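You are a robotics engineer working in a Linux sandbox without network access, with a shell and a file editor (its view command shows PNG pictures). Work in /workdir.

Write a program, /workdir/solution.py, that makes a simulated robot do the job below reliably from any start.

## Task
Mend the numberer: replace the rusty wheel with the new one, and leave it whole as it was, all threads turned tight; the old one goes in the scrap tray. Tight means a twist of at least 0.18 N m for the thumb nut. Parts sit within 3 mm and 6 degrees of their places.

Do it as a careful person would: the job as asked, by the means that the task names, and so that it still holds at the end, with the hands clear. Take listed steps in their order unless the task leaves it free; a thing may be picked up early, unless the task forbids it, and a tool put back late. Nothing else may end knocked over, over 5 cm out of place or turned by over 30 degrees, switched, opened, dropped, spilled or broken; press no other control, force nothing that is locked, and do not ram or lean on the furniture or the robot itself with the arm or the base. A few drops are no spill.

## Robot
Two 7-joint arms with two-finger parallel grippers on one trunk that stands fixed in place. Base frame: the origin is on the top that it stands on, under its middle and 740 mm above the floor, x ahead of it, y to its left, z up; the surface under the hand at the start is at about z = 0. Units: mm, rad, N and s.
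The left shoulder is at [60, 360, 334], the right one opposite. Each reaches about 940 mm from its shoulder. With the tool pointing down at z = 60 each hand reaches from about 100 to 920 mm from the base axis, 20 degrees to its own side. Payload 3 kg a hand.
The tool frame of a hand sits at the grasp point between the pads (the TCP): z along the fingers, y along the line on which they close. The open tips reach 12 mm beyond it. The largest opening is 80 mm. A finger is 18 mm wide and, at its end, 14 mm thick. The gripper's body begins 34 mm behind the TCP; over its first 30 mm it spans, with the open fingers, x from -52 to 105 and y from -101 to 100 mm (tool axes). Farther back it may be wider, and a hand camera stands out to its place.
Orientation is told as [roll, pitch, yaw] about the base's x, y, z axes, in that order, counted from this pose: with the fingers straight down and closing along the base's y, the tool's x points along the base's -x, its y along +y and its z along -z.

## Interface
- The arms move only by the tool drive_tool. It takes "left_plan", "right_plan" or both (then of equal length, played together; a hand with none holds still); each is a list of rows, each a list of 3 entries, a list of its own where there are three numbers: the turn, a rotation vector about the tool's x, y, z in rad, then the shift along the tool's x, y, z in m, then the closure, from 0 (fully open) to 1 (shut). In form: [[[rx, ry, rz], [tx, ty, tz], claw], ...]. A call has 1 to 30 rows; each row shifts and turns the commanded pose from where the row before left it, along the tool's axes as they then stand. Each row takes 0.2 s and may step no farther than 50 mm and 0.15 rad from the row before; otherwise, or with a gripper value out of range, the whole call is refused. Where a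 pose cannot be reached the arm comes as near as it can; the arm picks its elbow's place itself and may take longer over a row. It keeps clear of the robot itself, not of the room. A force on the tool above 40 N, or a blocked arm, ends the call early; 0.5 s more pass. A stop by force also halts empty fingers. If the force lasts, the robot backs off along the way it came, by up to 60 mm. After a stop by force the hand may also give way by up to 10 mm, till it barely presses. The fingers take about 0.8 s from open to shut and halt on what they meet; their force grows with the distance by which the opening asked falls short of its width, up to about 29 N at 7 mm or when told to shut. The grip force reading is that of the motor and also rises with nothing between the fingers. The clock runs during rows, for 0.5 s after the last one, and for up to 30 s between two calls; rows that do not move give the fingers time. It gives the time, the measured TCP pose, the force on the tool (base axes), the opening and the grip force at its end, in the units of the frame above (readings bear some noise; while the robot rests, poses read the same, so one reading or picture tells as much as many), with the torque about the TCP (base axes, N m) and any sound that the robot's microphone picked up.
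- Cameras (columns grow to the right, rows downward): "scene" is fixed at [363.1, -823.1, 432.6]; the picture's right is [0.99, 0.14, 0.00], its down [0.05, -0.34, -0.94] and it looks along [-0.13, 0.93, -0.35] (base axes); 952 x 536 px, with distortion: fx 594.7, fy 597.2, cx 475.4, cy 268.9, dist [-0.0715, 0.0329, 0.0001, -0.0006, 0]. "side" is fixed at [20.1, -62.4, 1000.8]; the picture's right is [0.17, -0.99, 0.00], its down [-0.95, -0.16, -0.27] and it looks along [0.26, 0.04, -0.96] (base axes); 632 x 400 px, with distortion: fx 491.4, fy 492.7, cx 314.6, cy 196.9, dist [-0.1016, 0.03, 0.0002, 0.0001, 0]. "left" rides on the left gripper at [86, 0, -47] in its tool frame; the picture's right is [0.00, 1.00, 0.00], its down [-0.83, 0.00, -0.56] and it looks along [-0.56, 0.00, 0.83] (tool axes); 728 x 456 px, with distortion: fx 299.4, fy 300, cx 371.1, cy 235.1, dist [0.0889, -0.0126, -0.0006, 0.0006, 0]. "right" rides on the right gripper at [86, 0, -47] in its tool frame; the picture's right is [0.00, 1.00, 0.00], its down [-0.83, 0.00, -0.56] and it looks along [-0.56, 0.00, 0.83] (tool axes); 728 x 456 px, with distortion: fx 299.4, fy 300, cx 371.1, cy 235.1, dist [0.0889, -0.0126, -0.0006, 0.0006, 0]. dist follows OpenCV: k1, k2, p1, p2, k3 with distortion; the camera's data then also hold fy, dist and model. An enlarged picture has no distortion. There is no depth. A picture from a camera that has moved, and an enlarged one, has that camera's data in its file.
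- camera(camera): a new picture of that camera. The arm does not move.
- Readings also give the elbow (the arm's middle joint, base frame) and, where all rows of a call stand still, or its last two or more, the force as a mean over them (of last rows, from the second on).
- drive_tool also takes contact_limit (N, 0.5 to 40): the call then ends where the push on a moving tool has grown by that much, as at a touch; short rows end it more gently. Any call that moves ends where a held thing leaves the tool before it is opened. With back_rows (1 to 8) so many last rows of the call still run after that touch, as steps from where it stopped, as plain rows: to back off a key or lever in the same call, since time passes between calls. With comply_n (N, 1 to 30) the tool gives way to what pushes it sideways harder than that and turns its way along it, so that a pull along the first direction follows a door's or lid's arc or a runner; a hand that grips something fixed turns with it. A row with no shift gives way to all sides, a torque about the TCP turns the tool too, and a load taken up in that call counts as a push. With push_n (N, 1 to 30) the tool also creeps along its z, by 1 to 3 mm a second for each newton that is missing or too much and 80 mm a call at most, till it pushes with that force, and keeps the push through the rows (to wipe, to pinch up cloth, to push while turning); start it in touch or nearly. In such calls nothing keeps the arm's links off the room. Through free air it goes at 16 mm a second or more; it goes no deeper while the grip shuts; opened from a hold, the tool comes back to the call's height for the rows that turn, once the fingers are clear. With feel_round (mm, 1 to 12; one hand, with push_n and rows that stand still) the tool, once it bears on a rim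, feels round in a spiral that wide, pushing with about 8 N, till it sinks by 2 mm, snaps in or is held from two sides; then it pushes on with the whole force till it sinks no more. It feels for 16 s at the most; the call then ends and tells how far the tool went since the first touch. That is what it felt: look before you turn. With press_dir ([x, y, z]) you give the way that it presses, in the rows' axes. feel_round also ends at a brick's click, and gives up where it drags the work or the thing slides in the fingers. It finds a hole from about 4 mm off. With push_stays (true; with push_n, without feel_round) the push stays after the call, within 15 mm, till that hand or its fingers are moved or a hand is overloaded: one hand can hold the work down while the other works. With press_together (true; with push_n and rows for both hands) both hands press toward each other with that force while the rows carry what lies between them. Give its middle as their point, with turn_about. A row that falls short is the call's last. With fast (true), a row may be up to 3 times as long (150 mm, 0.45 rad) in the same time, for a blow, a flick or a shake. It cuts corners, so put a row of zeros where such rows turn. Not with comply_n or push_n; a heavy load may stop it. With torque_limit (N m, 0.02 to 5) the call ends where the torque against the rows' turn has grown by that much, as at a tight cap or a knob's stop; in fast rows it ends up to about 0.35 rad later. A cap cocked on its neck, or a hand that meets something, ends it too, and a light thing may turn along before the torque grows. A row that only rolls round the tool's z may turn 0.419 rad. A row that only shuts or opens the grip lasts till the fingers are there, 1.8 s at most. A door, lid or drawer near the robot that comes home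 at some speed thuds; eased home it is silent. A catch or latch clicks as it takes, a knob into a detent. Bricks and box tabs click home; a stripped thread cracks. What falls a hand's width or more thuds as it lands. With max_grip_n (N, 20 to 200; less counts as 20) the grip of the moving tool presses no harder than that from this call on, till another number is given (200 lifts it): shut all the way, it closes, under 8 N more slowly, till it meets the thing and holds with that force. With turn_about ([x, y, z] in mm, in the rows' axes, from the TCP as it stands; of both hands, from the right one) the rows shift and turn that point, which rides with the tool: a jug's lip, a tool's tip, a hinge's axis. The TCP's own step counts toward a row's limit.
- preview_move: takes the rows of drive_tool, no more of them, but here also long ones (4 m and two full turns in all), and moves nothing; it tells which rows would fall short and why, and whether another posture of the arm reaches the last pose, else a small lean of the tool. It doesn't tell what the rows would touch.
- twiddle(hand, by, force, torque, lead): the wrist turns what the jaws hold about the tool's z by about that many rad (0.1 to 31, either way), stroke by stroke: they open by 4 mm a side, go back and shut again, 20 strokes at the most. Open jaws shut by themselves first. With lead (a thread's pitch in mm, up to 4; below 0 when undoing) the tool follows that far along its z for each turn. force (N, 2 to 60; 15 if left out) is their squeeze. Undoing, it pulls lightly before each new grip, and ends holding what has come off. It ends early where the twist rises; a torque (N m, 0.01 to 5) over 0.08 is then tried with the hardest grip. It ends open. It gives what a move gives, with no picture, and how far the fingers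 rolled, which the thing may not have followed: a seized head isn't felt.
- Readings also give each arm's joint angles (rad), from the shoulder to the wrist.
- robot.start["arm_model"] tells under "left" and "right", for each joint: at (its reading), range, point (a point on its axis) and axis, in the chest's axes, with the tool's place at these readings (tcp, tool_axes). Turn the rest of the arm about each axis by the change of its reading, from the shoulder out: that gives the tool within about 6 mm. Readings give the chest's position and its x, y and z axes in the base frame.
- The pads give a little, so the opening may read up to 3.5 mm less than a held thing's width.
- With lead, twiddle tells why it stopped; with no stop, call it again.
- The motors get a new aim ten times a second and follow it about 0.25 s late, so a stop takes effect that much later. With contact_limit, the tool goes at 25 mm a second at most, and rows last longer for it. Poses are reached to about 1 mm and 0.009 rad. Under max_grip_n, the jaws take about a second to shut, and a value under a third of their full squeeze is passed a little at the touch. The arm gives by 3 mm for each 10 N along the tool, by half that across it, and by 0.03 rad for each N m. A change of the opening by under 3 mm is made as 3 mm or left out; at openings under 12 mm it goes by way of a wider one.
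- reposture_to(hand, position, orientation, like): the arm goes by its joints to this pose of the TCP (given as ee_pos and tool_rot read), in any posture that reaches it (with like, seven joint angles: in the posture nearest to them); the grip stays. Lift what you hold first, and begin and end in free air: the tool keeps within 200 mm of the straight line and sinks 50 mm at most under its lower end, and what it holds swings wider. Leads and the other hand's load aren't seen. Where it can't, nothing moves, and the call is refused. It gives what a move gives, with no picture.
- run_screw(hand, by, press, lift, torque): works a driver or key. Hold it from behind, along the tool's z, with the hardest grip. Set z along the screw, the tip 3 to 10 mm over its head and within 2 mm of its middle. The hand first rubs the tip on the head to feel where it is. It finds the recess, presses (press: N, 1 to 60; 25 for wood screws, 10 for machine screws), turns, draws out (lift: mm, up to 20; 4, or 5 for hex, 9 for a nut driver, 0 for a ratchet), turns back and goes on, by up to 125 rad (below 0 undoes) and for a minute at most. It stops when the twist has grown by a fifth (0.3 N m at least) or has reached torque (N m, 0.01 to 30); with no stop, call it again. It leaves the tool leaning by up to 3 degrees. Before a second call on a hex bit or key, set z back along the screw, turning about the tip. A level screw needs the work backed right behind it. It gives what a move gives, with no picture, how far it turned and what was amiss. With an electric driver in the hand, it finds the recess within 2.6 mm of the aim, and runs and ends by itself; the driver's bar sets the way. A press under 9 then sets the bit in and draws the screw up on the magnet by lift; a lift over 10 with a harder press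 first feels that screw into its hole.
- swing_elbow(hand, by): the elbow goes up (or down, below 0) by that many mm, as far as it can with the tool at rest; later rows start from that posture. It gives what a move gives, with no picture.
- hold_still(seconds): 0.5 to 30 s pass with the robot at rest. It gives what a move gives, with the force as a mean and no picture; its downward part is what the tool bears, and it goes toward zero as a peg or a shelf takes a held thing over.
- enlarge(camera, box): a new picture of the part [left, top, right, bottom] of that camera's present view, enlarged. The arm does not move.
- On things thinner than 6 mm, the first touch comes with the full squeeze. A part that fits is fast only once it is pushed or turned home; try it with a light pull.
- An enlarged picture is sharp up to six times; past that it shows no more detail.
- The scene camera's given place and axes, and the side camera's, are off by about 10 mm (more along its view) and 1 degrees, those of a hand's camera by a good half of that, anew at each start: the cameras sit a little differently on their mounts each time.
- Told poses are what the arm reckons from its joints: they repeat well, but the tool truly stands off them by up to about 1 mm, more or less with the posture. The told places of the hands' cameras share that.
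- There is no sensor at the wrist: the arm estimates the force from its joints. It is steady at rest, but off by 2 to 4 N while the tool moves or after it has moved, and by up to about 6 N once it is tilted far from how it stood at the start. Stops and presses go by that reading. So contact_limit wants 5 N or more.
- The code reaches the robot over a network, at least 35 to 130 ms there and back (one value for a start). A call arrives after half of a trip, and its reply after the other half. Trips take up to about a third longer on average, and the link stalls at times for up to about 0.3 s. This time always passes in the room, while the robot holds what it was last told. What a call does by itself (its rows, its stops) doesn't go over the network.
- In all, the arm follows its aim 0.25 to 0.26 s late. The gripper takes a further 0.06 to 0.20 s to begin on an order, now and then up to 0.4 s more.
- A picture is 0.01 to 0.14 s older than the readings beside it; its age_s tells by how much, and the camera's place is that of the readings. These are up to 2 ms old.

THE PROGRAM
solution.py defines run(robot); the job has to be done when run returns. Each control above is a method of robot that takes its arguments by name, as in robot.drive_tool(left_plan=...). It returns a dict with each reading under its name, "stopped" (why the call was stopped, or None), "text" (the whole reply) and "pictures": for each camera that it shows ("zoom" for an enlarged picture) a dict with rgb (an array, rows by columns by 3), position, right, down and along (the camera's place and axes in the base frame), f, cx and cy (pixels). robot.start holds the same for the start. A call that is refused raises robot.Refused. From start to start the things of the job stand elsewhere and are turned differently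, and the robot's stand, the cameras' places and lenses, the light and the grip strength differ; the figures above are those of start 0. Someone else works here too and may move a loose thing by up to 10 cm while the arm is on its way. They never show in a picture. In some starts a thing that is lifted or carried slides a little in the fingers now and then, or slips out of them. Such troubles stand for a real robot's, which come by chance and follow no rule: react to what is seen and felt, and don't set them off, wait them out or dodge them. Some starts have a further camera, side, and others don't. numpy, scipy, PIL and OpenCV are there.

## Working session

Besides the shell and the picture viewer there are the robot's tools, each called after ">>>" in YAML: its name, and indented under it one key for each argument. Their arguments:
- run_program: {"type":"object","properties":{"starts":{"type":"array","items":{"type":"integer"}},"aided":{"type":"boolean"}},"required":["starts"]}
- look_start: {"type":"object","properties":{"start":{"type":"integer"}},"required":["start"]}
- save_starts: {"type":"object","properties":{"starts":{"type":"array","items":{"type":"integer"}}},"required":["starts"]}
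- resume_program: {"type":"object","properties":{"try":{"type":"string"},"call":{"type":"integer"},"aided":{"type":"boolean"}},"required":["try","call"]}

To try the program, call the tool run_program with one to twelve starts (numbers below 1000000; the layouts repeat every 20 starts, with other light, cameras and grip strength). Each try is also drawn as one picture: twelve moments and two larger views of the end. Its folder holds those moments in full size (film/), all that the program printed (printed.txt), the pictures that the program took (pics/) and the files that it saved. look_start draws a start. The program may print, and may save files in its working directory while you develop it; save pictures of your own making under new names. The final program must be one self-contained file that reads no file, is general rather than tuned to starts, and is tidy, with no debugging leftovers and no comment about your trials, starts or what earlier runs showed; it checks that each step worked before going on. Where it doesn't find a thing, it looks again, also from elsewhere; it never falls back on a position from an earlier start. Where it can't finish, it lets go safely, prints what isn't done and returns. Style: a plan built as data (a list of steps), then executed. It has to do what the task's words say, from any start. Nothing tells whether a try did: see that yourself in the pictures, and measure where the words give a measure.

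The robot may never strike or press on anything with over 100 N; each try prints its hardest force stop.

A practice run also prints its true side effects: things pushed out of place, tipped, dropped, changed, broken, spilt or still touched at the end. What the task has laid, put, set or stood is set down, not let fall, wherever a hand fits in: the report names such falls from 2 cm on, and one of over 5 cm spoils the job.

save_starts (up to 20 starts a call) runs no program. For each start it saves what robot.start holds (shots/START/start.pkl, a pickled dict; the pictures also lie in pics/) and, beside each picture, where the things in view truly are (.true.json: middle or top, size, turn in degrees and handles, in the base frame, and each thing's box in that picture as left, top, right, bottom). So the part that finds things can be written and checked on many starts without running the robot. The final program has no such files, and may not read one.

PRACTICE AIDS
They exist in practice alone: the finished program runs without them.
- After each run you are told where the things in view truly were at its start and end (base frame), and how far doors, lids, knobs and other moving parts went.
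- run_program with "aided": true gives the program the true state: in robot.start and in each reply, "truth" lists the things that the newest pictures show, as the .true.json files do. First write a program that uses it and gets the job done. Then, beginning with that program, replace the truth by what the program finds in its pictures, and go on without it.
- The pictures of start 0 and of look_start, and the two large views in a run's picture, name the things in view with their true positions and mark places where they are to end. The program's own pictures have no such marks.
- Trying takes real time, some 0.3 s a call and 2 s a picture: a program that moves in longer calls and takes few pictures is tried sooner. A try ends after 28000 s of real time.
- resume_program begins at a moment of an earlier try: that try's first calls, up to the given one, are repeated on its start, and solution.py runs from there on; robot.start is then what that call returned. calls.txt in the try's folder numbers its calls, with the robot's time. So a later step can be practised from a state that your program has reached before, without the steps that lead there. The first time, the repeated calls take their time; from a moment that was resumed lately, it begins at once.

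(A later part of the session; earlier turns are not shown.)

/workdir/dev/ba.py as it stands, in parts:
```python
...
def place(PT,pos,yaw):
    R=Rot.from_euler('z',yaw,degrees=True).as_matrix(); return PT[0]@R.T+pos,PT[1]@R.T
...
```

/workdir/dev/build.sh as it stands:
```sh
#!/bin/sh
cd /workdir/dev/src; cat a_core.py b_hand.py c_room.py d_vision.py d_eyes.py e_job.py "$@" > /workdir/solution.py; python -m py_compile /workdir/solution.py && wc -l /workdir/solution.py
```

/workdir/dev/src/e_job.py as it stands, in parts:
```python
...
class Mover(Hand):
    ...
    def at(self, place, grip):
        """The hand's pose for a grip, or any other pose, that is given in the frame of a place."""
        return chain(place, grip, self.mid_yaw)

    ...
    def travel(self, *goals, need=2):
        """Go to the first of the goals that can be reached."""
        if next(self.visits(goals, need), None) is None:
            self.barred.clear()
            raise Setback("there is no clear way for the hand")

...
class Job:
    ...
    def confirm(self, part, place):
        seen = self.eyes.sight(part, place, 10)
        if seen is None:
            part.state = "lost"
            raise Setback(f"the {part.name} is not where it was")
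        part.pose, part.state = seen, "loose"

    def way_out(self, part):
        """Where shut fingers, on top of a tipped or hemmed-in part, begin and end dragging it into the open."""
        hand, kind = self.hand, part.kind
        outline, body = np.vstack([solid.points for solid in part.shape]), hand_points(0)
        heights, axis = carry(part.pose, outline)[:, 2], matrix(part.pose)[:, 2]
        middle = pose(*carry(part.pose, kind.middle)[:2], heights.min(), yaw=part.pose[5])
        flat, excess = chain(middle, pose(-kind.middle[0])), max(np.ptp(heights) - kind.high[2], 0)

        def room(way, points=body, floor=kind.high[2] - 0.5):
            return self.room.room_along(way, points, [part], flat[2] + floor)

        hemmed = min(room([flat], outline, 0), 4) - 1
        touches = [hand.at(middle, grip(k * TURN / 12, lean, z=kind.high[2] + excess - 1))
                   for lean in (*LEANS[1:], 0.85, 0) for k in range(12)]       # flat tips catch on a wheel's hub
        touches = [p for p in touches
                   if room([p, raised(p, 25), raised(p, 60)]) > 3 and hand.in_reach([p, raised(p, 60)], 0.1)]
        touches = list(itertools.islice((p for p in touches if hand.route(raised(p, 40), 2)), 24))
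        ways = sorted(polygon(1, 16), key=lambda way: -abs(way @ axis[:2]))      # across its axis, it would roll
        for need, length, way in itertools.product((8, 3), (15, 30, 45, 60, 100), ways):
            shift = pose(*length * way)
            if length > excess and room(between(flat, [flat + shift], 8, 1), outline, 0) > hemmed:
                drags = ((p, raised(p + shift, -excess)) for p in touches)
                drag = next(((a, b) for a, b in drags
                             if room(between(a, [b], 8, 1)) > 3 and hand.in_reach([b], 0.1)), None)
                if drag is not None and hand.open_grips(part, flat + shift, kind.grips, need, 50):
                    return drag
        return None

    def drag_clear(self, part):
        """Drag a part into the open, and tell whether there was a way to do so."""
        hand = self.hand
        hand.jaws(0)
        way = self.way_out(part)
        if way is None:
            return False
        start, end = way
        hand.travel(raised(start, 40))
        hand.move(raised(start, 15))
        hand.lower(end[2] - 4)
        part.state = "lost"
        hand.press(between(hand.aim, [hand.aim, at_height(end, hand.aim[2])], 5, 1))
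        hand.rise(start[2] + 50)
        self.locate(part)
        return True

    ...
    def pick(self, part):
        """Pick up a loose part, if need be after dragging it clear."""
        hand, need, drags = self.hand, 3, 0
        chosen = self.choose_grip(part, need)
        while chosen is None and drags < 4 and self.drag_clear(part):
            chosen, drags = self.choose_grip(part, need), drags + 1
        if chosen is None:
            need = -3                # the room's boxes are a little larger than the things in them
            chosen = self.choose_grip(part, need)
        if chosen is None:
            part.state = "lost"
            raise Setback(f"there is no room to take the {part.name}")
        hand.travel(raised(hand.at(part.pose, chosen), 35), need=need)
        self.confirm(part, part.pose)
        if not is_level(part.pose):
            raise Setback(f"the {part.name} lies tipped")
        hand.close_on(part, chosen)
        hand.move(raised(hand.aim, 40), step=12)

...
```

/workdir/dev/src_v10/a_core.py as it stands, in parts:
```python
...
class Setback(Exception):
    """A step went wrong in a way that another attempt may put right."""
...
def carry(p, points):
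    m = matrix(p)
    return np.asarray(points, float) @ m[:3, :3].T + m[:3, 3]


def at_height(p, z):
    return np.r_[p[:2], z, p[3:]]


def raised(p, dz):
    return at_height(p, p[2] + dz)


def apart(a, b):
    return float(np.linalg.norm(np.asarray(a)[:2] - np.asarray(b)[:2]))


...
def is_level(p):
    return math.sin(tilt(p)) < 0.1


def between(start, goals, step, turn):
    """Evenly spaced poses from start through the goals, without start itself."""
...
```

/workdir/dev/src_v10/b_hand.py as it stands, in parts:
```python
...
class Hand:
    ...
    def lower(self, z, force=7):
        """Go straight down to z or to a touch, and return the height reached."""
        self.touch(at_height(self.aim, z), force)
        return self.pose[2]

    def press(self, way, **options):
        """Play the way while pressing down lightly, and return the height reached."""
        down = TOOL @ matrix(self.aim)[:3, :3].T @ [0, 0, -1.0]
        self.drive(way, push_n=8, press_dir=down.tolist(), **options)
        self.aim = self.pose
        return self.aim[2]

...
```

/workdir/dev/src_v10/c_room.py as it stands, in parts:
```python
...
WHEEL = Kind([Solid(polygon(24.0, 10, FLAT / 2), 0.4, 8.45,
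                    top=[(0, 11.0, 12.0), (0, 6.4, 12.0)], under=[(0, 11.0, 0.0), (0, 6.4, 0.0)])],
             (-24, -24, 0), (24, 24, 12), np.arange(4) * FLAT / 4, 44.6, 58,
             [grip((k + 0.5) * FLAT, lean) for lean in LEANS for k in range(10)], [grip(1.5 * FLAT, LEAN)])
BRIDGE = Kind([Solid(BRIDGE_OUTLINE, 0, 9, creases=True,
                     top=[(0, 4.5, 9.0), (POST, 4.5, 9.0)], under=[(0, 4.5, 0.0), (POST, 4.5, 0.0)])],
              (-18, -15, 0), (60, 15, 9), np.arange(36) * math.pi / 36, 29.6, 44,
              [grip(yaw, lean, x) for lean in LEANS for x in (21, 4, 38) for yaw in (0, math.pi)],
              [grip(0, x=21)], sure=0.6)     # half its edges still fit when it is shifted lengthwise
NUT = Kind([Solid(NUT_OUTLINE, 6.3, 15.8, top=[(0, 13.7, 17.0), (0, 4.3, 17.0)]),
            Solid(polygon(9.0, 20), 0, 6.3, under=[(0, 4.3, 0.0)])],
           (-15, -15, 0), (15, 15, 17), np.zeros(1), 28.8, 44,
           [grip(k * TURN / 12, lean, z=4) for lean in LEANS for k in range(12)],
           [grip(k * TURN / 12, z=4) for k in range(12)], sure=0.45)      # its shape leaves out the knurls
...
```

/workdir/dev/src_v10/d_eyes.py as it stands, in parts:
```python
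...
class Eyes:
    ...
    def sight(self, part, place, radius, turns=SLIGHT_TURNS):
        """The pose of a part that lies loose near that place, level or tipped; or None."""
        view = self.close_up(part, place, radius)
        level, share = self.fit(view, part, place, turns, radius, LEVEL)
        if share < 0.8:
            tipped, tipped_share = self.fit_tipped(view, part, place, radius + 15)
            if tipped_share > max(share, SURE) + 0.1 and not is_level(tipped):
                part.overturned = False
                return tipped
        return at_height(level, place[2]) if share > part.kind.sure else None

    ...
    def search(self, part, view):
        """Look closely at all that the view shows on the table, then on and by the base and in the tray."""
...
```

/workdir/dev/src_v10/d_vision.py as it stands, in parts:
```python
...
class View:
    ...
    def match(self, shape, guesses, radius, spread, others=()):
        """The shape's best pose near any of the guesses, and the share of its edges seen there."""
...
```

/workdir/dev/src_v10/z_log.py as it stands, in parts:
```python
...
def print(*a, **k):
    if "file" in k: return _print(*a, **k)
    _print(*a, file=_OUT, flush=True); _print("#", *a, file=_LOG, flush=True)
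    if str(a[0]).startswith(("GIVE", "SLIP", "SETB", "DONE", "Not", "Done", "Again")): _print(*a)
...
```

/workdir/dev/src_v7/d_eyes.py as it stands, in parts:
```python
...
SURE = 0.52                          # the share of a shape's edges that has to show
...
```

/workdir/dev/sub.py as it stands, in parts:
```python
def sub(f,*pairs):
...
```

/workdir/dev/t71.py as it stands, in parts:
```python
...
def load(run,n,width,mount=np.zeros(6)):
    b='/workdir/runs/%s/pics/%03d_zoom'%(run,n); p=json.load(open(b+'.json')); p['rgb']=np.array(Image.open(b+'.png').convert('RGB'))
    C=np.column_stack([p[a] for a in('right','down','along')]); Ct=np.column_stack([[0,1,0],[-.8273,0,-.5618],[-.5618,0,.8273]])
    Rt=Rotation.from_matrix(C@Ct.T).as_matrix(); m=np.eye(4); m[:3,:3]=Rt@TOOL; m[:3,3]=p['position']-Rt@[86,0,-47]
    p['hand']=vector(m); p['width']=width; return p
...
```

```bash
cd /workdir/runs; n=$(grep -n "STEP pick ('bridge'" 055_start12/out.txt | head -1 | cut -d: -f1); sed -n "$n,$((n+95))p" 055_start12/out.txt | cut -c1-150; python - <<'E'
import pickle,glob,numpy as np
last=None
for f in sorted(glob.glob('055_start12/p*.pkl')):
    p=pickle.load(open(f,'rb'))
    for t in p['truth']:
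        if 'bridge' in t['name'] and (t['centre'],t['tilt'])!=last: last=(t['centre'],t['tilt']); print(f,p['tag'],t['centre'],t['yaw'],t['tilt'])
E
```

```text
STEP pick ('bridge', 'loose', '') 744.3
   pic 55 sight
   fit [ 338.74 -275.41   -0.38   -0.      0.      0.01] 0.88  from [ 338.53 -275.24    0.      0.01]
STEP locate ('bridge', 'lost', '') 768.4
   pic 56 look_round
    find_tray None
   pic 57 search
   fit [265.72 -77.36   0.1   -0.    -0.     5.1 ] 0.76  from [ 273. -120.    0.    0.]
    fit_tipped (array([264.59, -74.21,  16.39,   0.09,   0.16,  -1.19]), np.float64(0.905185399403345))
Again: tilt bridge [264.59 -74.21  16.39   0.09   0.16  -1.19]
STEP pick ('bridge', 'loose', '') 778.6
STEP drag_clear ('bridge', 'loose', '') 788.1
STEP locate ('bridge', 'lost', '') 810.5
   pic 58 look_round
    find_tray None
   pic 59 search
   fit [  95.51 -446.19    0.      0.      0.      0.79] 0.0  from [ 114. -420.    0.    0.]
    fit_tipped (array([ 114., -420.,    0.,    0.,    0.,    0.]), 0.0)
   pic 60 search
   fit [251.92 -91.99   0.08   0.    -0.    -1.23] 0.0  from [ 255. -111.    0.    0.]
    fit_tipped (array([ 255., -111.,    0.,    0.,    0.,    0.]), 0.0)
   pic 61 search
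   fit [ 93.95 313.98   0.03  -0.     0.     3.87] 0.0  from [ 69. 273.   0.   0.]
    fit_tipped (array([ 69., 273.,   0.,   0.,   0.,   0.]), 0.0)
   pic 62 search
   fit [ 116.01 -344.53    0.      0.      0.      1.92] 0.0  from [ 105. -300.    0.    0.]
    fit_tipped (array([ 105., -300.,    0.,    0.,    0.,    0.]), 0.0)
   pic 63 search
   fit [408.84 244.46   0.    -0.    -0.     3.05] 0.16  from [360. 222.   0.   0.]
    fit_tipped (array([434.34, 232.04,  16.18,   2.48,  -0.01,   2.98]), np.float64(0.4064293589008621))
   pic 64 search
   fit [251.96 -91.95   0.07   0.    -0.    -1.23] 0.0  from [216. -99.   0.   0.]
    fit_tipped (array([216., -99.,   0.,   0.,   0.,   0.]), 0.0)
   pic 65 search
   fit [344.26 -57.7   17.48  -0.    -0.     1.57] 0.0  from [281.98 -24.97  17.5   -0.  ]
    fit_tipped (array([281.98, -24.97,  17.5 ,   0.  ,   0.  ,  -0.  ]), 0.0)
   pic 66 search
   fit [460.42 299.49   4.01   0.     0.     4.45] 0.23  from [409.86 279.2    4.     1.36]
    fit_tipped (array([460.58, 294.65,   7.43,   0.38,  -0.02,  -1.79]), np.float64(0.4509291226630987))
   pic 67 search
   fit [251.82 -92.02   0.06   0.    -0.     5.05] 0.0  from [281.95 -89.97   0.    -0.  ]
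    fit_tipped (array([281.95, -89.97,   0.  ,   0.  ,   0.  ,  -0.  ]), 0.0)
   pic 68 search
   fit [307.74  13.64  -0.    -0.    -0.     3.14] 0.35  from [282.01  40.03   0.    -0.  ]
    fit_tipped (array([264.48,  12.18,   8.43,   0.45,  -0.02,  -0.01]), np.float64(0.7527431592449398))
    drag_clear True
STEP drag_clear ('bridge', 'loose', '') 884.6
    drag_clear False
Again, as there is no room to take the bridge.
STEP back_off 887.8
STEP locate ('bridge', 'lost', '') 887.8
   pic 69 look_round
    find_tray None
   pic 70 search
   fit [  94.9  -446.8     0.      0.      0.      0.79] 0.0  from [ 114. -420.    0.    0.]
    fit_tipped (array([ 114., -420.,    0.,    0.,    0.,    0.]), 0.0)
   pic 71 search
   fit [252.   -91.95   0.07   0.    -0.    -1.23] 0.0  from [ 255. -111.    0.    0.]
    fit_tipped (array([ 255., -111.,    0.,    0.,    0.,    0.]), 0.0)
   pic 72 search
   fit [ 63.5  286.24   0.04  -0.     0.    -5.55] 0.0  from [ 69. 273.   0.   0.]
    fit_tipped (array([ 69., 273.,   0.,   0.,   0.,   0.]), 0.0)
   pic 73 search
   fit [ 116.25 -344.63    0.     -0.      0.      1.93] 0.0  from [ 108. -300.    0.    0.]
    fit_tipped (array([ 108., -300.,    0.,    0.,    0.,    0.]), 0.0)
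   pic 74 search
   fit [412.07 244.    -0.01  -0.     0.     2.93] 0.26  from [366. 222.   0.   0.]
    fit_tipped (array([397.84, 246.92,   5.32,   0.51,  -0.03,  -0.24]), np.float64(0.5460843818767499))
   pic 75 search
   fit [ 284.14 -142.88   -0.01    0.      0.      4.07] 0.0  from [ 225. -183.    0.    0.]
    fit_tipped (array([ 225., -183.,    0.,    0.,    0.,    0.]), 0.0)
   pic 76 search
   fit [344.19 -57.68  17.48   0.    -0.     1.57] 0.0  from [281.98 -24.97  17.5   -0.  ]
    fit_tipped (array([281.98, -24.97,  17.5 ,   0.  ,   0.  ,  -0.  ]), 0.0)
   pic 77 search
   fit [461.01 302.28   3.96   0.     0.     4.45] 0.22  from [409.86 279.2    4.     1.36]
    fit_tipped (array([447.83, 255.35,  16.83,   2.85,   0.03,   1.35]), np.float64(0.46357787237040027))
   pic 78 search
   fit [251.88 -92.01   0.06   0.    -0.    -1.23] 0.0  from [281.95 -89.97   0.    -0.  ]
    fit_tipped (array([281.95, -89.97,   0.  ,   0.  ,   0.  ,  -0.  ]), 0.0)
   pic 79 search
   fit [306.49  13.62  -0.    -0.    -0.    -3.14] 0.35  from [282.01  40.03   0.    -0.  ]
    fit_tipped (array([264.59,  12.14,   8.48,   0.45,  -0.03,  -0.01]), np.float64(0.7712544995484515))
Again: tilt bridge [264.59  12.14   8.48   0.45  -0.03  -0.01]
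STEP pick ('bridge', 'loose', '') 889.9
STEP drag_clear ('bridge', 'loose', '') 950.1
    drag_clear False
Again, as there is no room to take the bridge.
STEP back_off 953.6
STEP locate ('bridge', 'lost', '') 961.3
   pic 80 look_round
    find_tray [414.14 300.65   0.    -0.     0.     1.36]
   pic 81 search
   fit [ 250.22 -102.82    0.08   -0.      0.     -1.19] 0.84  from [ 255. -114.    0.    0.]
Again: tilt bridge [ 250.22 -102.82    0.     -0.      0.     -1.19]
STEP pick ('bridge', 'loose', '') 968.5
055_start12/p000.pkl survey [306.0, -25.0, 96.0] -90.0 0
055_start12/p017.pkl in_hand [305.0, -25.0, 141.0] -90.0 0
055_start12/p018.pkl sight [360.0, -275.0, 5.0] -90.0 0
055_start12/p056.pkl look_round [270.0, -93.0, 25.0] -159.0 13
055_start12/p058.pkl look_round [260.0, -116.0, 21.0] -161.0 6
```

```bash
cd /workdir/runs; python ../dev/t85.py | grep ^055; for s in 14 5; do echo == $s; grep -n -B5 -A1 "passed its limit" 055_start$s/moves.txt | sed 's/ E \[.*Q \[[^]]*\]//' | cut -c1-220; done
```

```text
055_start0 wheel 5    tilt 0.59 lean 0.50 z 38.2->38.2 hand [  0. -45.] part [  1. -16.]  dir-yaw -0
055_start0 wheel 5    tilt 0.00 lean 0.20 z 25.9->25.9 hand [  0. -30.] part [  0. -24.]  dir-yaw -48
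055_start0 wheel 4    tilt 1.61 lean 0.20 z 58.7->58.7 hand [42. 17.] part [15.  4.]  dir-yaw 160
055_start0 bridge     tilt 0.11 lean 0.50 z 43.0->43.0 hand [11. 11.] part [6. 7.]  dir-yaw 16
055_start0 bridge     tilt 0.10 lean 0.50 z 42.5->42.5 hand [ 55. -23.] part [ -0. -39.]  dir-yaw -51
055_start0 bridge     tilt 0.30 lean 0.20 z 38.7->38.7 hand [42. 17.] part [38. 21.]  dir-yaw 98
055_start0 thumb nut  tilt 0.00 lean 0.35 z 37.8->37.8 hand [-45.   0.] part None  dir-yaw 123
055_start12 wheel 5    tilt 0.57 lean 0.20 z 41.0->41.0 hand [  0. -45.] part [  1. -15.]  dir-yaw -46
055_start12 wheel 5    tilt 0.00 lean 0.20 z 25.7->25.7 hand [  0. -30.] part [  0. -27.]  dir-yaw -47
055_start12 wheel 4    tilt 1.61 lean 0.35 z 59.2->59.2 hand [-32.  32.] part [-29.  25.]  dir-yaw -142
055_start12 wheel 4    tilt 0.00 lean 0.35 z 26.8->26.8 hand [-6. 14.] part [-3.  9.]  dir-yaw 83
055_start12 bridge     tilt 0.18 lean 0.20 z 42.0->42.0 hand [-11. -28.] part [-0. 86.]  dir-yaw -44
055_start14 wheel 5    tilt 0.55 lean 0.20 z 22.0->13.9 hand [  1. -17.] part [-85. -43.] STOP40 dir-yaw -42
055_start14 bridge     tilt 0.33 lean 0.20 z 38.1->38.1 hand [ 0. 30.] part [ 1. 10.]  dir-yaw 30
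055_start14 bridge     tilt 0.29 lean 0.20 z 35.4->35.4 hand [ 0. 30.] part [ 0. 16.]  dir-yaw 30
055_start14 thumb nut  tilt 1.60 lean 0.20 z 41.5->41.5 hand [  6. -14.] part [ -3. -29.]  dir-yaw -118
055_start5 wheel 5    tilt 0.52 lean 0.50 z 36.2->36.2 hand [  0. -30.] part [  0. -12.]  dir-yaw -1
055_start5 wheel 5    tilt 0.00 lean 0.20 z 25.9->25.9 hand [-11. -28.] part [ -8. -21.]  dir-yaw -73
055_start5 wheel 4    tilt 1.59 lean 0.20 z 58.5->58.5 hand [-42. -17.] part [-14.  -6.]  dir-yaw -96
055_start5 bridge     tilt 0.11 lean 0.20 z 40.0->40.0 hand [11. 28.] part [10. 67.]  dir-yaw 7
055_start5 thumb nut  tilt 1.01 lean 0.35 z 46.8->46.8 hand [ 0. 45.] part [ 1. 36.]  dir-yaw 33
== 14
241-426.3 reposture [] [405.34 -92.81 266.67   0.     0.2   -0.77] err [ 0.16  0.31 -0.57] [0. 1. 1.] F [-0.3, -0.5, -1.4] w 0.0  [('head pan, tilt', [-0.068, 1.098])] 
242-427.3 reposture [] [405.34 -92.81 200.     0.     0.2   -0.77] err [-0.34  0.01  0.2 ] [-2.  1.  1.] F [-1.0, -0.6, -1.7] w 0.0  [('head pan, tilt', [-0.068, 1.098])] 
243-429.4 drive [] [405.34 -92.81  84.59   0.     0.2   -0.77] err [-0.04  0.01  0.21] [ 0. -1.  1.] F [-0.8, -1.7, -0.6] w 0.0  [('head pan, tilt', [-0.068, 1.098])] 
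244-430.3 drive [] [405.34 -92.81  59.59   0.     0.2   -0.77] err [ 0.46 -0.59  0.91] [ 0. -1.  1.] F [-0.4, -0.6, -0.7] w 0.0  [('head pan, tilt', [-0.068, 1.098])] 
245-435.4 drive ['contact_limit'] [405.34 -92.81  22.01   0.     0.2   -0.77] err [ 0.46 -0.49  0.19] [ 0. -1.  1.] F [-0.6, -0.4, -1.2] w 0.0  [('head pan, tilt', [-0.068, 1.098])] 
246:437.2 drive ['push_n', 'press_dir'] [ 406.5  -109.4    13.9     0.      0.2    -0.77] err [0. 0. 0.] [0. 0. 0.] F [-0.6, -0.6, -1.4] w 0.0 stopped in row 6 (left hand): the force on the tool passed its limit at 40 N 
247-439.6 drive [] [ 406.5  -109.4    94.59    0.      0.2    -0.77] err [-0.2   0.7  -0.89] [0. 0. 0.] F [0.3, -0.8, -0.7] w 0.0  [('head pan, tilt', [-0.068, 1.098])] 
== 5
505-772.0 reposture [] [380.24  32.15 200.     0.     0.2   -1.54] err [-0.44 -0.25 -0.7 ] [-2.  1.  2.] F [1.6, 1.2, 0.3] w 43.9   
506-774.4 drive [] [380.24  32.15  50.13   0.     0.2   -1.54] err [ 0.36 -0.15 -0.23] [-2. -1.  4.] F [-0.1, 1.1, -0.1] w 43.9   
507-#    pic 46 sight
508-#    fit [380.83  -8.83   0.26  -0.    -0.     1.61] 0.62  from [380.08  37.05   0.     4.74]
509-#     fit_tipped (array([380.58,  -8.46,  12.74,   3.14,   0.07,   1.61]), np.float64(0.736812206220075))
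510:781.5 drive [] [391.4   21.6   49.8    0.01   0.15  -2.83] err [0. 0. 0.] [0. 0. 0.] F [0.7, 3.4, 0.8] w 43.9 stopped in row 13 (left hand): the force on the tool passed its limit at 40 N (the readings are from after
511-# Again, as a move was stopped.
```

```bash
cd /workdir/dev; python - <<'E'
from sub import sub
sub('e_job.py',
('''        hand.travel(raised(hand.at(part.pose, chosen), 35), need=need)
        self.confirm(part, part.pose)
        if not is_level(part.pose):
            raise Setback(f"the {part.name} lies tipped")
''','''        hand.travel(raised(hand.at(part.pose, chosen), 35), need=need)
        self.confirm(part, part.pose)
        if not is_level(part.pose) or abs(hand.at(part.pose, chosen)[5] - hand.aim[5]) > 0.4:
            raise Setback(f"the {part.name} lies tipped or turned")
'''),
('''        hand.lower(end[2] - 4)
        part.state = "lost"
        hand.press(between(hand.aim, [hand.aim, at_height(end, hand.aim[2])], 5, 1))
''','''        part.state = "lost"
        if hand.lower(end[2] - 6) > end[2] - 4:
            hand.press(between(hand.aim, [hand.aim, at_height(end, hand.aim[2])], 5, 1))
'''))
E
./build.sh; cat t65.py | head -30; grep -n "class FakeEyes" -A14 *.py | head -40;  grep -n -A3 "pic 8[23] " ../runs/055_start12/out.txt
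```

```text
1686 /workdir/solution.py
from vlib import *
import re
KIND=lambda n: NUT if 'nut' in n else BRIDGE if 'bridge' in n else WHEEL
cases=[]
for f in sorted(glob.glob('/workdir/runs/03[4-7]*/out.txt')):
    L=open(f).read().splitlines(); N=T=None; name='new wheel'
    for i,l in enumerate(L):
        g=lambda s: np.array(s.split(),float)
        if m:=re.match(r'\s+calibrate \[(.*?)\]',l): N=g(m[1])
        if m:=re.match(r'\s+find_tray \[(.*?)\]',l): T=g(m[1])
        if m:=re.match(r"STEP \w+ \('(.*?)'",l): name=m[1]
        if (m:=re.match(r'\s+pic (\d+) (sight|search)',l)) and i+1<len(L) and (n:=re.match(r'\s+fit \[(.*?)\] (\S+) (OVER)?.*from \[(.*?)\]',L[i+1])):
            q=g(n[4])
            if q[2]<25 and .52<float(n[2]) and (float(n[2])<.8 or (name=='bridge' and m[2]=='search')): cases.append((os.path.dirname(f),int(m[1]),name,q,float(n[2]),N,T,m[2],bool(n[3])))
print(len(cases)); n=0
for d,k,name,q,s0,N,T,tag,over in cases[int(sys.argv[1])::2]:
    p=load('%s/p%03d.pkl'%(d,k)); kind=KIND(name); part=Part('x',kind,None,'lost'); part.overturned=over; R=Room([part]); R.numberer,R.tray=N,T; part.rusty=name=='wheel 3'
    E=FakeEyes(R,p['mount']); E.rust_limit=.45; v=E.use(p); g=pose(*q[:3],yaw=q[3])
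    r=E.sight(part,g,10) if tag=='sight' else E.sight(part,g,60 if q[2]>1 else 25,kind.yaws); n+=1
    if r is None or not is_level(r): print(os.path.basename(d),k,tag,name,s0,r,[(t['name'],t['tilt']) for t in p['truth'] if 'centre' in t and apart(t['centre'],q)<35],flush=True)
print(n,'done')
vlib.py:30:class FakeEyes(Eyes):
vlib.py-31-    def __init__(s,room,mount=np.zeros(6)): s.room=room; s.hand=FakeHand(); s.mount=np.array(mount,float)
vlib.py-32-    def use(s,p): s.p=p; s.hand.pose=p['hand']; return s.view()
vlib.py-33-    def view(s,point=None,half=0): return view(s.p,s.mount)
vlib.py-34-def parts():
vlib.py-35-    return [Part('w%d'%i,WHEEL,pose(z=30+12*i,yaw=math.pi)) for i in range(5)]+[Part('bridge',BRIDGE,pose(z=91)),Part('nut',NUT,pose(z=100))]
vlib.py-36-def ttray(P):
vlib.py-37-    tt=[t_ for p in P for t_ in p['truth'] if 'tray' in t_['name']][0]; return pose(*(tt.get('top') or tt['centre'])[:2],yaw=math.radians(tt['yaw']))
262:   pic 82 sight
263-   fit [ 274.59 -144.47   -0.01    0.      0.     -4.41] 0.41  from [ 250.22 -102.82    0.     -1.19]
264-    fit_tipped (array([252.75, -96.26,  16.23,   0.03,   0.08,  -1.24]), np.float64(0.886687861672868))
265-Again, as the bridge is not where it was.
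--
268:   pic 83 look_round
269-    find_tray [414.06 300.35   0.    -0.     0.     1.36]
270-   pic 84 search
271-   fit [ 250.1  -102.71    0.09   -0.      0.     -1.19] 0.84  from [ 255. -114.    0.    0.]
```

```bash
cd /workdir/dev; python - <<'E'
from sub import sub
sub('d_eyes.py',
('''        """The pose of a part that lies loose near that place, level or tipped; or None."""''',
'''        """The pose of a part that lies loose near that place, level, tipped or on top of another; or None."""'''),
('''            if tipped_share > max(share, SURE) + 0.1 and not is_level(tipped):
''','''            perched = share < SURE and (carry(tipped, part.kind.middle) - part.kind.middle)[2] > place[2] + 6
            if tipped_share > max(share, SURE) + 0.1 and (perched or not is_level(tipped)):
'''))
E
./build.sh; cat > t86.py <<'E'
from vlib import *
import re,glob
# all logged cases in which the new 'perched' rule would fire
for f in sorted(glob.glob('/workdir/runs/*/out.txt')):
    L=open(f).read().splitlines(); name='new wheel'
    for i,l in enumerate(L):
        if m:=re.match(r"STEP \w+ \('(.*?)'",l): name=m[1]
        if (m:=re.search(r"fit_tipped \(array\(\[(.*?)\]\), np.float64\(([\d.]+)",l)) and (n:=re.match(r'\s+fit \[(.*?)\] (\S+) (OVER)?.*from \[(.*?)\]',L[i-1])):
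            t=np.array(m[1].split(','),float); ts=float(m[2]); s=float(n[2]); q=np.array(n[4].split(),float)
            kind=NUT if 'nut' in name else BRIDGE if 'bridge' in name else WHEEL
            if s<SURE and ts>SURE+.1 and is_level(t) and (carry(t,kind.middle)-kind.middle)[2]>q[2]+6:
                k=int(re.search(r'pic (\d+)',L[i-2])[1]); p=load(f[:-7]+'p%03d.pkl'%k)
                print(f.split('/')[3],name,L[i-2].strip(),s,round(ts,2),carry(t,kind.middle),[(x['name'],x['centre'],x['tilt']) for x in p['truth'] if 'centre' in x and apart(x['centre'],carry(t,kind.middle))<25])
E
python t86.py
```

```text
1687 /workdir/solution.py
055_start12 bridge pic 82 sight 0.41 0.89 [ 259.54 -116.44   19.04] [('brass bridge', [260.0, -116.0, 21.0], 6)]
055_start12 bridge pic 85 sight 0.43 0.88 [ 259.75 -116.12   18.85] [('brass bridge', [260.0, -116.0, 21.0], 6)]
055_start12 bridge pic 91 sight 0.4 0.86 [ 259.39 -115.68   19.61] [('brass bridge', [260.0, -116.0, 21.0], 6)]
055_start12 bridge pic 94 sight 0.42 0.88 [ 259.62 -115.92   18.74] [('brass bridge', [260.0, -116.0, 21.0], 6)]
055_start12 bridge pic 97 sight 0.37 0.89 [ 259.76 -115.87   18.58] [('brass bridge', [260.0, -116.0, 21.0], 6)]
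055_start12 bridge pic 100 sight 0.41 0.9 [ 259.7  -116.07   18.32] [('brass bridge', [260.0, -116.0, 21.0], 6)]
055_start12 bridge pic 106 sight 0.35 0.86 [ 259.27 -115.41   18.94] [('brass bridge', [260.0, -116.0, 21.0], 6)]
055_start12 bridge pic 109 sight 0.39 0.9 [ 259.88 -116.02   18.43] [('brass bridge', [260.0, -116.0, 21.0], 6)]
055_start12 bridge pic 112 sight 0.36 0.84 [ 259.82 -115.57   18.51] [('brass bridge', [260.0, -116.0, 21.0], 6)]
055_start12 bridge pic 115 sight 0.42 0.85 [ 259.49 -115.31   18.5 ] [('brass bridge', [260.0, -116.0, 21.0], 6)]
```

```bash
cd /workdir/runs; n=$(grep -n "STEP pick ('thumb nut'" 055_start0/out.txt | head -1 | cut -d: -f1); sed -n "$n,\$p" 055_start0/out.txt | grep -B2 -A1 "Again\|0\.[5-9][0-9]* \(OVER\)\? from\|float64(0.[6-9]" | cut -c1-140 | head -70; python - <<'E'
import pickle,glob,numpy as np
last=None
for f in sorted(glob.glob('055_start0/p*.pkl')):
    p=pickle.load(open(f,'rb'))
    for t in p['truth']:
        if 'nut' in t['name'] and (t['centre'],t['tilt'])!=last: last=(t['centre'],t['tilt']); print(f,p['tag'],t['centre'],t['yaw'],t['tilt'])
E
```

```text
STEP pick ('thumb nut', 'loose', '') 995.9
   pic 67 sight
   fit [ 359.95 -225.32   -0.07    0.      0.      0.03] 0.61  from [ 359.51 -224.81    0.      0.03]
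    fit_tipped (array([ 359.97, -221.91,   18.84,    2.8 ,    0.02,    0.04]), np.float64(0.4025500018586232))
--
    find_tray [370.55 187.38   0.     0.     0.     2.07]
   pic 69 search
   fit [266.97   9.46  -0.    -0.    -0.     0.01] 0.53 OVER from [258.   9.   0.   0.]
    fit_tipped (array([270.3 ,  16.71,   0.06,   0.37,   0.05,  -0.68]), np.float64(0.6000967633415123))
Again: tilt thumb nut [266.97   9.46   0.    -0.    -0.     0.01]
STEP pick ('thumb nut', 'loose', '') 1036.8
--
   fit [267.05  13.54  -0.05  -0.     0.     0.01] 0.44 OVER from [266.97   9.46   0.     0.01]
    fit_tipped (array([264.69,   9.62,  21.25,   2.74,   0.08,   2.72]), np.float64(0.5685596315024193))
Again, as the thumb nut is not where it was.
STEP back_off 1051.5
--
    find_tray [370.48 186.98   0.     0.     0.     2.07]
   pic 72 search
   fit [267.62   9.67  -0.    -0.    -0.    -0.04] 0.57 OVER from [258.   9.   0.   0.]
    fit_tipped (array([270.07,  16.79,   0.84,  -0.06,   0.38,  -2.24]), np.float64(0.64561778692838))
Again: tilt thumb nut [267.62   9.67   0.    -0.    -0.    -0.04]
STEP pick ('thumb nut', 'loose', '') 1066.8
--
    find_tray [375.16 189.59   0.     0.     0.     2.07]
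   pic 74 search
   fit [266.48   9.33  -0.    -0.    -0.     0.03] 0.53 OVER from [258.   9.   0.   0.]
    fit_tipped (array([269.05,  16.8 ,   1.49,   0.04,   0.38,  -1.92]), np.float64(0.6065387827124618))
    drag_clear True
--
   fit [266.39  13.35   0.03  -0.    -0.    -0.08] 0.43 OVER from [266.48   9.33   0.     0.03]
    fit_tipped (array([263.43,   8.87,  22.43,   2.52,  -0.1 ,   2.35]), np.float64(0.5500005943885633))
Again, as the thumb nut is not where it was.
STEP back_off 1122.5
--
   pic 77 search
   fit [267.05  12.93  -0.01  -0.     0.    -0.05] 0.45  from [261.   6.   0.   0.]
    fit_tipped (array([265.33,  10.4 ,  19.53,   2.82,  -0.02,   2.59]), np.float64(0.6032316608121898))
Again: tilt thumb nut [267.05  12.93   0.    -0.     0.    -0.05]
STEP pick ('thumb nut', 'loose', '') 1144.0
   pic 78 sight
   fit [266.4   12.73  -0.1    0.     0.    -0.03] 0.5 OVER from [267.05  12.93   0.    -0.05]
    fit_tipped (array([265.59,  11.12,  17.22,   2.88,  -0.05,   2.46]), np.float64(0.6081483721947089))
STEP park ('thumb nut', 'held', '') 1171.6
--
   in_hand False [0. 0. 0. 0. 0. 0.] 
   pic 80 sight
   fit [ 335.86 -200.59    0.07    0.     -0.     -1.22] 0.55 OVER from [ 335.   -200.      0.     -1.26]
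    fit_tipped (array([ 336.93, -198.39,    1.64,   -0.05,    0.34,   -3.06]), np.float64(0.3923879833509969))
055_start0/p000.pkl survey [285.0, -75.0, 108.0] -90.0 0
055_start0/p014.pkl in_hand [286.0, -75.0, 191.0] -92.0 1
055_start0/p015.pkl sight [360.0, -225.0, 9.0] -93.0 0
```

```bash
cd /workdir/dev; python - <<'E'
from sub import sub
sub('e_job.py',("       # flat tips catch on a wheel's hub","      # leaning tips drag best"))
E
./build.sh; cd ..; awk 'length>120{print FILENAME": "FNR": "length}' solution.py; python - <<'E'
import ast,re,collections
s=open('/workdir/solution.py').read(); t=ast.parse(s)
names=collections.Counter(re.findall(r'[A-Za-z_]\w*',s))
for n in ast.walk(t):
    if isinstance(n,(ast.FunctionDef,ast.ClassDef)) and names[n.name]<2: print('unused def',n.name)
    if isinstance(n,ast.Name) and isinstance(n.ctx,ast.Store) and names[n.id]<2: print('unused',n.id)
    if isinstance(n,ast.Attribute) and isinstance(n.ctx,ast.Store) and names[n.attr]<2: print('unused attr',n.attr)
for f in ast.walk(t):
    if isinstance(f,ast.FunctionDef):
        c=collections.Counter(x.id for x in ast.walk(f) if isinstance(x,ast.Name) and isinstance(x.ctx,ast.Load))
        for x in ast.walk(f):
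            if isinstance(x,ast.Name) and isinstance(x.ctx,ast.Store) and x.id!='_' and not c[x.id]: print('local',f.name,x.id)
        for a in f.args.args:
            if a.arg!='self' and not c[a.arg]: print('arg',f.name,a.arg)
E
grep -n "open(\|truth\|pickle" solution.py; grep -n "#" solution.py | grep -v "# ---" | cut -c1-170; cat -s solution.py | wc -l; grep -n -B3 "^# ------" solution.py | grep -c "^[0-9]*-$"
```

```text
1687 /workdir/solution.py
unused def run
21:FLAT = TURN / 10                     # from one digit of a wheel to the next
22:TOOL = np.diag([-1.0, 1.0, -1.0])    # the robot's tool axes in the hand's frame
114:        self.swivel = 0.0 if side == "left" else -0.25       # turns the right shoulder out of the way
115:        self.limits[5, 0] = 0.1      # a straight wrist would make the elbow swing out
116:        self.limits[3, 1] -= 0.08 * (side == "right")        # and so would a fully folded right arm
143:                inside[3] = min(4 * inside[3], joints[3] - 0.6)     # the elbow may fold nearly all the way
161:        self.barred = []             # poses that the hand has failed to reach
306:        edges = []                   # point, direction, the two faces that meet there
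368:THREAD_START = 108.6                 # where the nut rests before it is turned
370:POST = 46.0                          # from the spindle to the bridge's other support
375:SURE = 0.52                          # the share of a shape's edges that has to show in a picture
376:LEAN = 0.66                          # lets the palm pass beside the stud
388:    low: tuple                       # corners of the bounding box
390:    yaws: np.ndarray                 # the turns in which it looks different
391:    width: float                     # between the pads
394:    seat_grips: list                 # those that suit the work on the spindle
416:              [grip(0, x=21)], sure=0.6)     # half its edges still fit when it is shifted lengthwise
421:           [grip(k * TURN / 12, z=4) for k in range(12)], sure=0.45)      # its shape leaves out the knurls
432:    seat: np.ndarray                 # its place in the numberer's frame
433:    state: str = "seated"            # seated, askew (on the spindle), held, loose, lost or scrapped
434:    pose: np.ndarray = None          # in the base frame, when last seen
435:    held: np.ndarray = None          # in the hand's frame
437:    unread: bool = False             # it is not known which digit faces where
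438:    overturned: bool = False         # it lies on its back; its frame is then on its top
458:ROBOT = [(pose(z=100, lean=-0.2), (-27, -27, 0), (27, 27, 800))]                     # the trunk's pole
460:    ((-155, -92, 0), (15, 92, 22)), ((-155, -72, 0), (0, 72, 120)),                  # an arm's foot
461:    ((-45, -115, 289), (45, 115, 379)))]                                             # and its shoulder
462:ROBOT += [(pose(60, y, yaw=k * TURN / 8), (-72, -30, 0), (72, 30, 400))              # the round column between them
465:    ((-19, -101, 34), (19, 101, 50), 12),        # palm
467:    ((28, -17, 34), (52, 17, 82), 12),           # block opposite the camera
468:    ((-101, -20, 40), (-80, 20, 60), 12),        # camera
471:    ((-70, -70, 105), (70, 70, 165), 30),        # wrist
553:        self.mount = mount           # shift (mm) and turn (mrad) of the camera from its told place
782:LEVEL = (4, 4, 0.4, 0.003, 0.003, 0.2)           # how far a fit may change a pose
943:        if kind is BRIDGE:           # its brass can glare white, but only from close by
952:        if place[2] < STACK_FOOT - 5 and kind is BRIDGE:         # only its holes tell its ends apart
970:        def shows_face(p):           # seen edge on, a part would match any straight line
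1037:        spread = (0.1, 0.3, 3, 0.005) if kind is NUT else (3, 0.5, 3, 0.06)     # the pads hide the nut's width
1053:HANDOVER = pose(365, 20, 280, roll=-math.pi / 2, lean=-0.9)     # of the left hand
1056:KEEP_CLEAR = 22                      # the robot lets its hands come no closer to itself
1066:        self.mid_yaw = -1.7 * outward                # the middle of the wrist's range
1201:TIGHT = 0.3                          # N m asked of the wrist, well over the 0.18 needed
1205:ASIDE = [pose(), pose(-100, 50, -40), pose(100, -50, -40)]      # where a part seen edge on shows its face
1226:        self.setbacks = (Setback, robot.Refused, ValueError, cv2.error)      # the last two: a useless picture
1269:                   for lean in (*LEANS[1:], 0.85, 0) for k in range(12)]      # leaning tips drag best
1273:        ways = sorted(polygon(1, 16), key=lambda way: -abs(way @ axis[:2]))      # across its axis, it would roll
1317:            need = -3                # the room's boxes are a little larger than the things in them
1379:        part.held = chain(pose(lean=-0.5), part.held)    # to be laid down tipped, or the arm would be too cramped
1630
19
```

```bash
cd /workdir/dev; rm -rf src_v11; cp -r src src_v11; cp ../solution.py final_v2.py; md5sum ../solution.py
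```

```text
ebd49507ddde17a1200595bfab1b3117  ../solution.py
```

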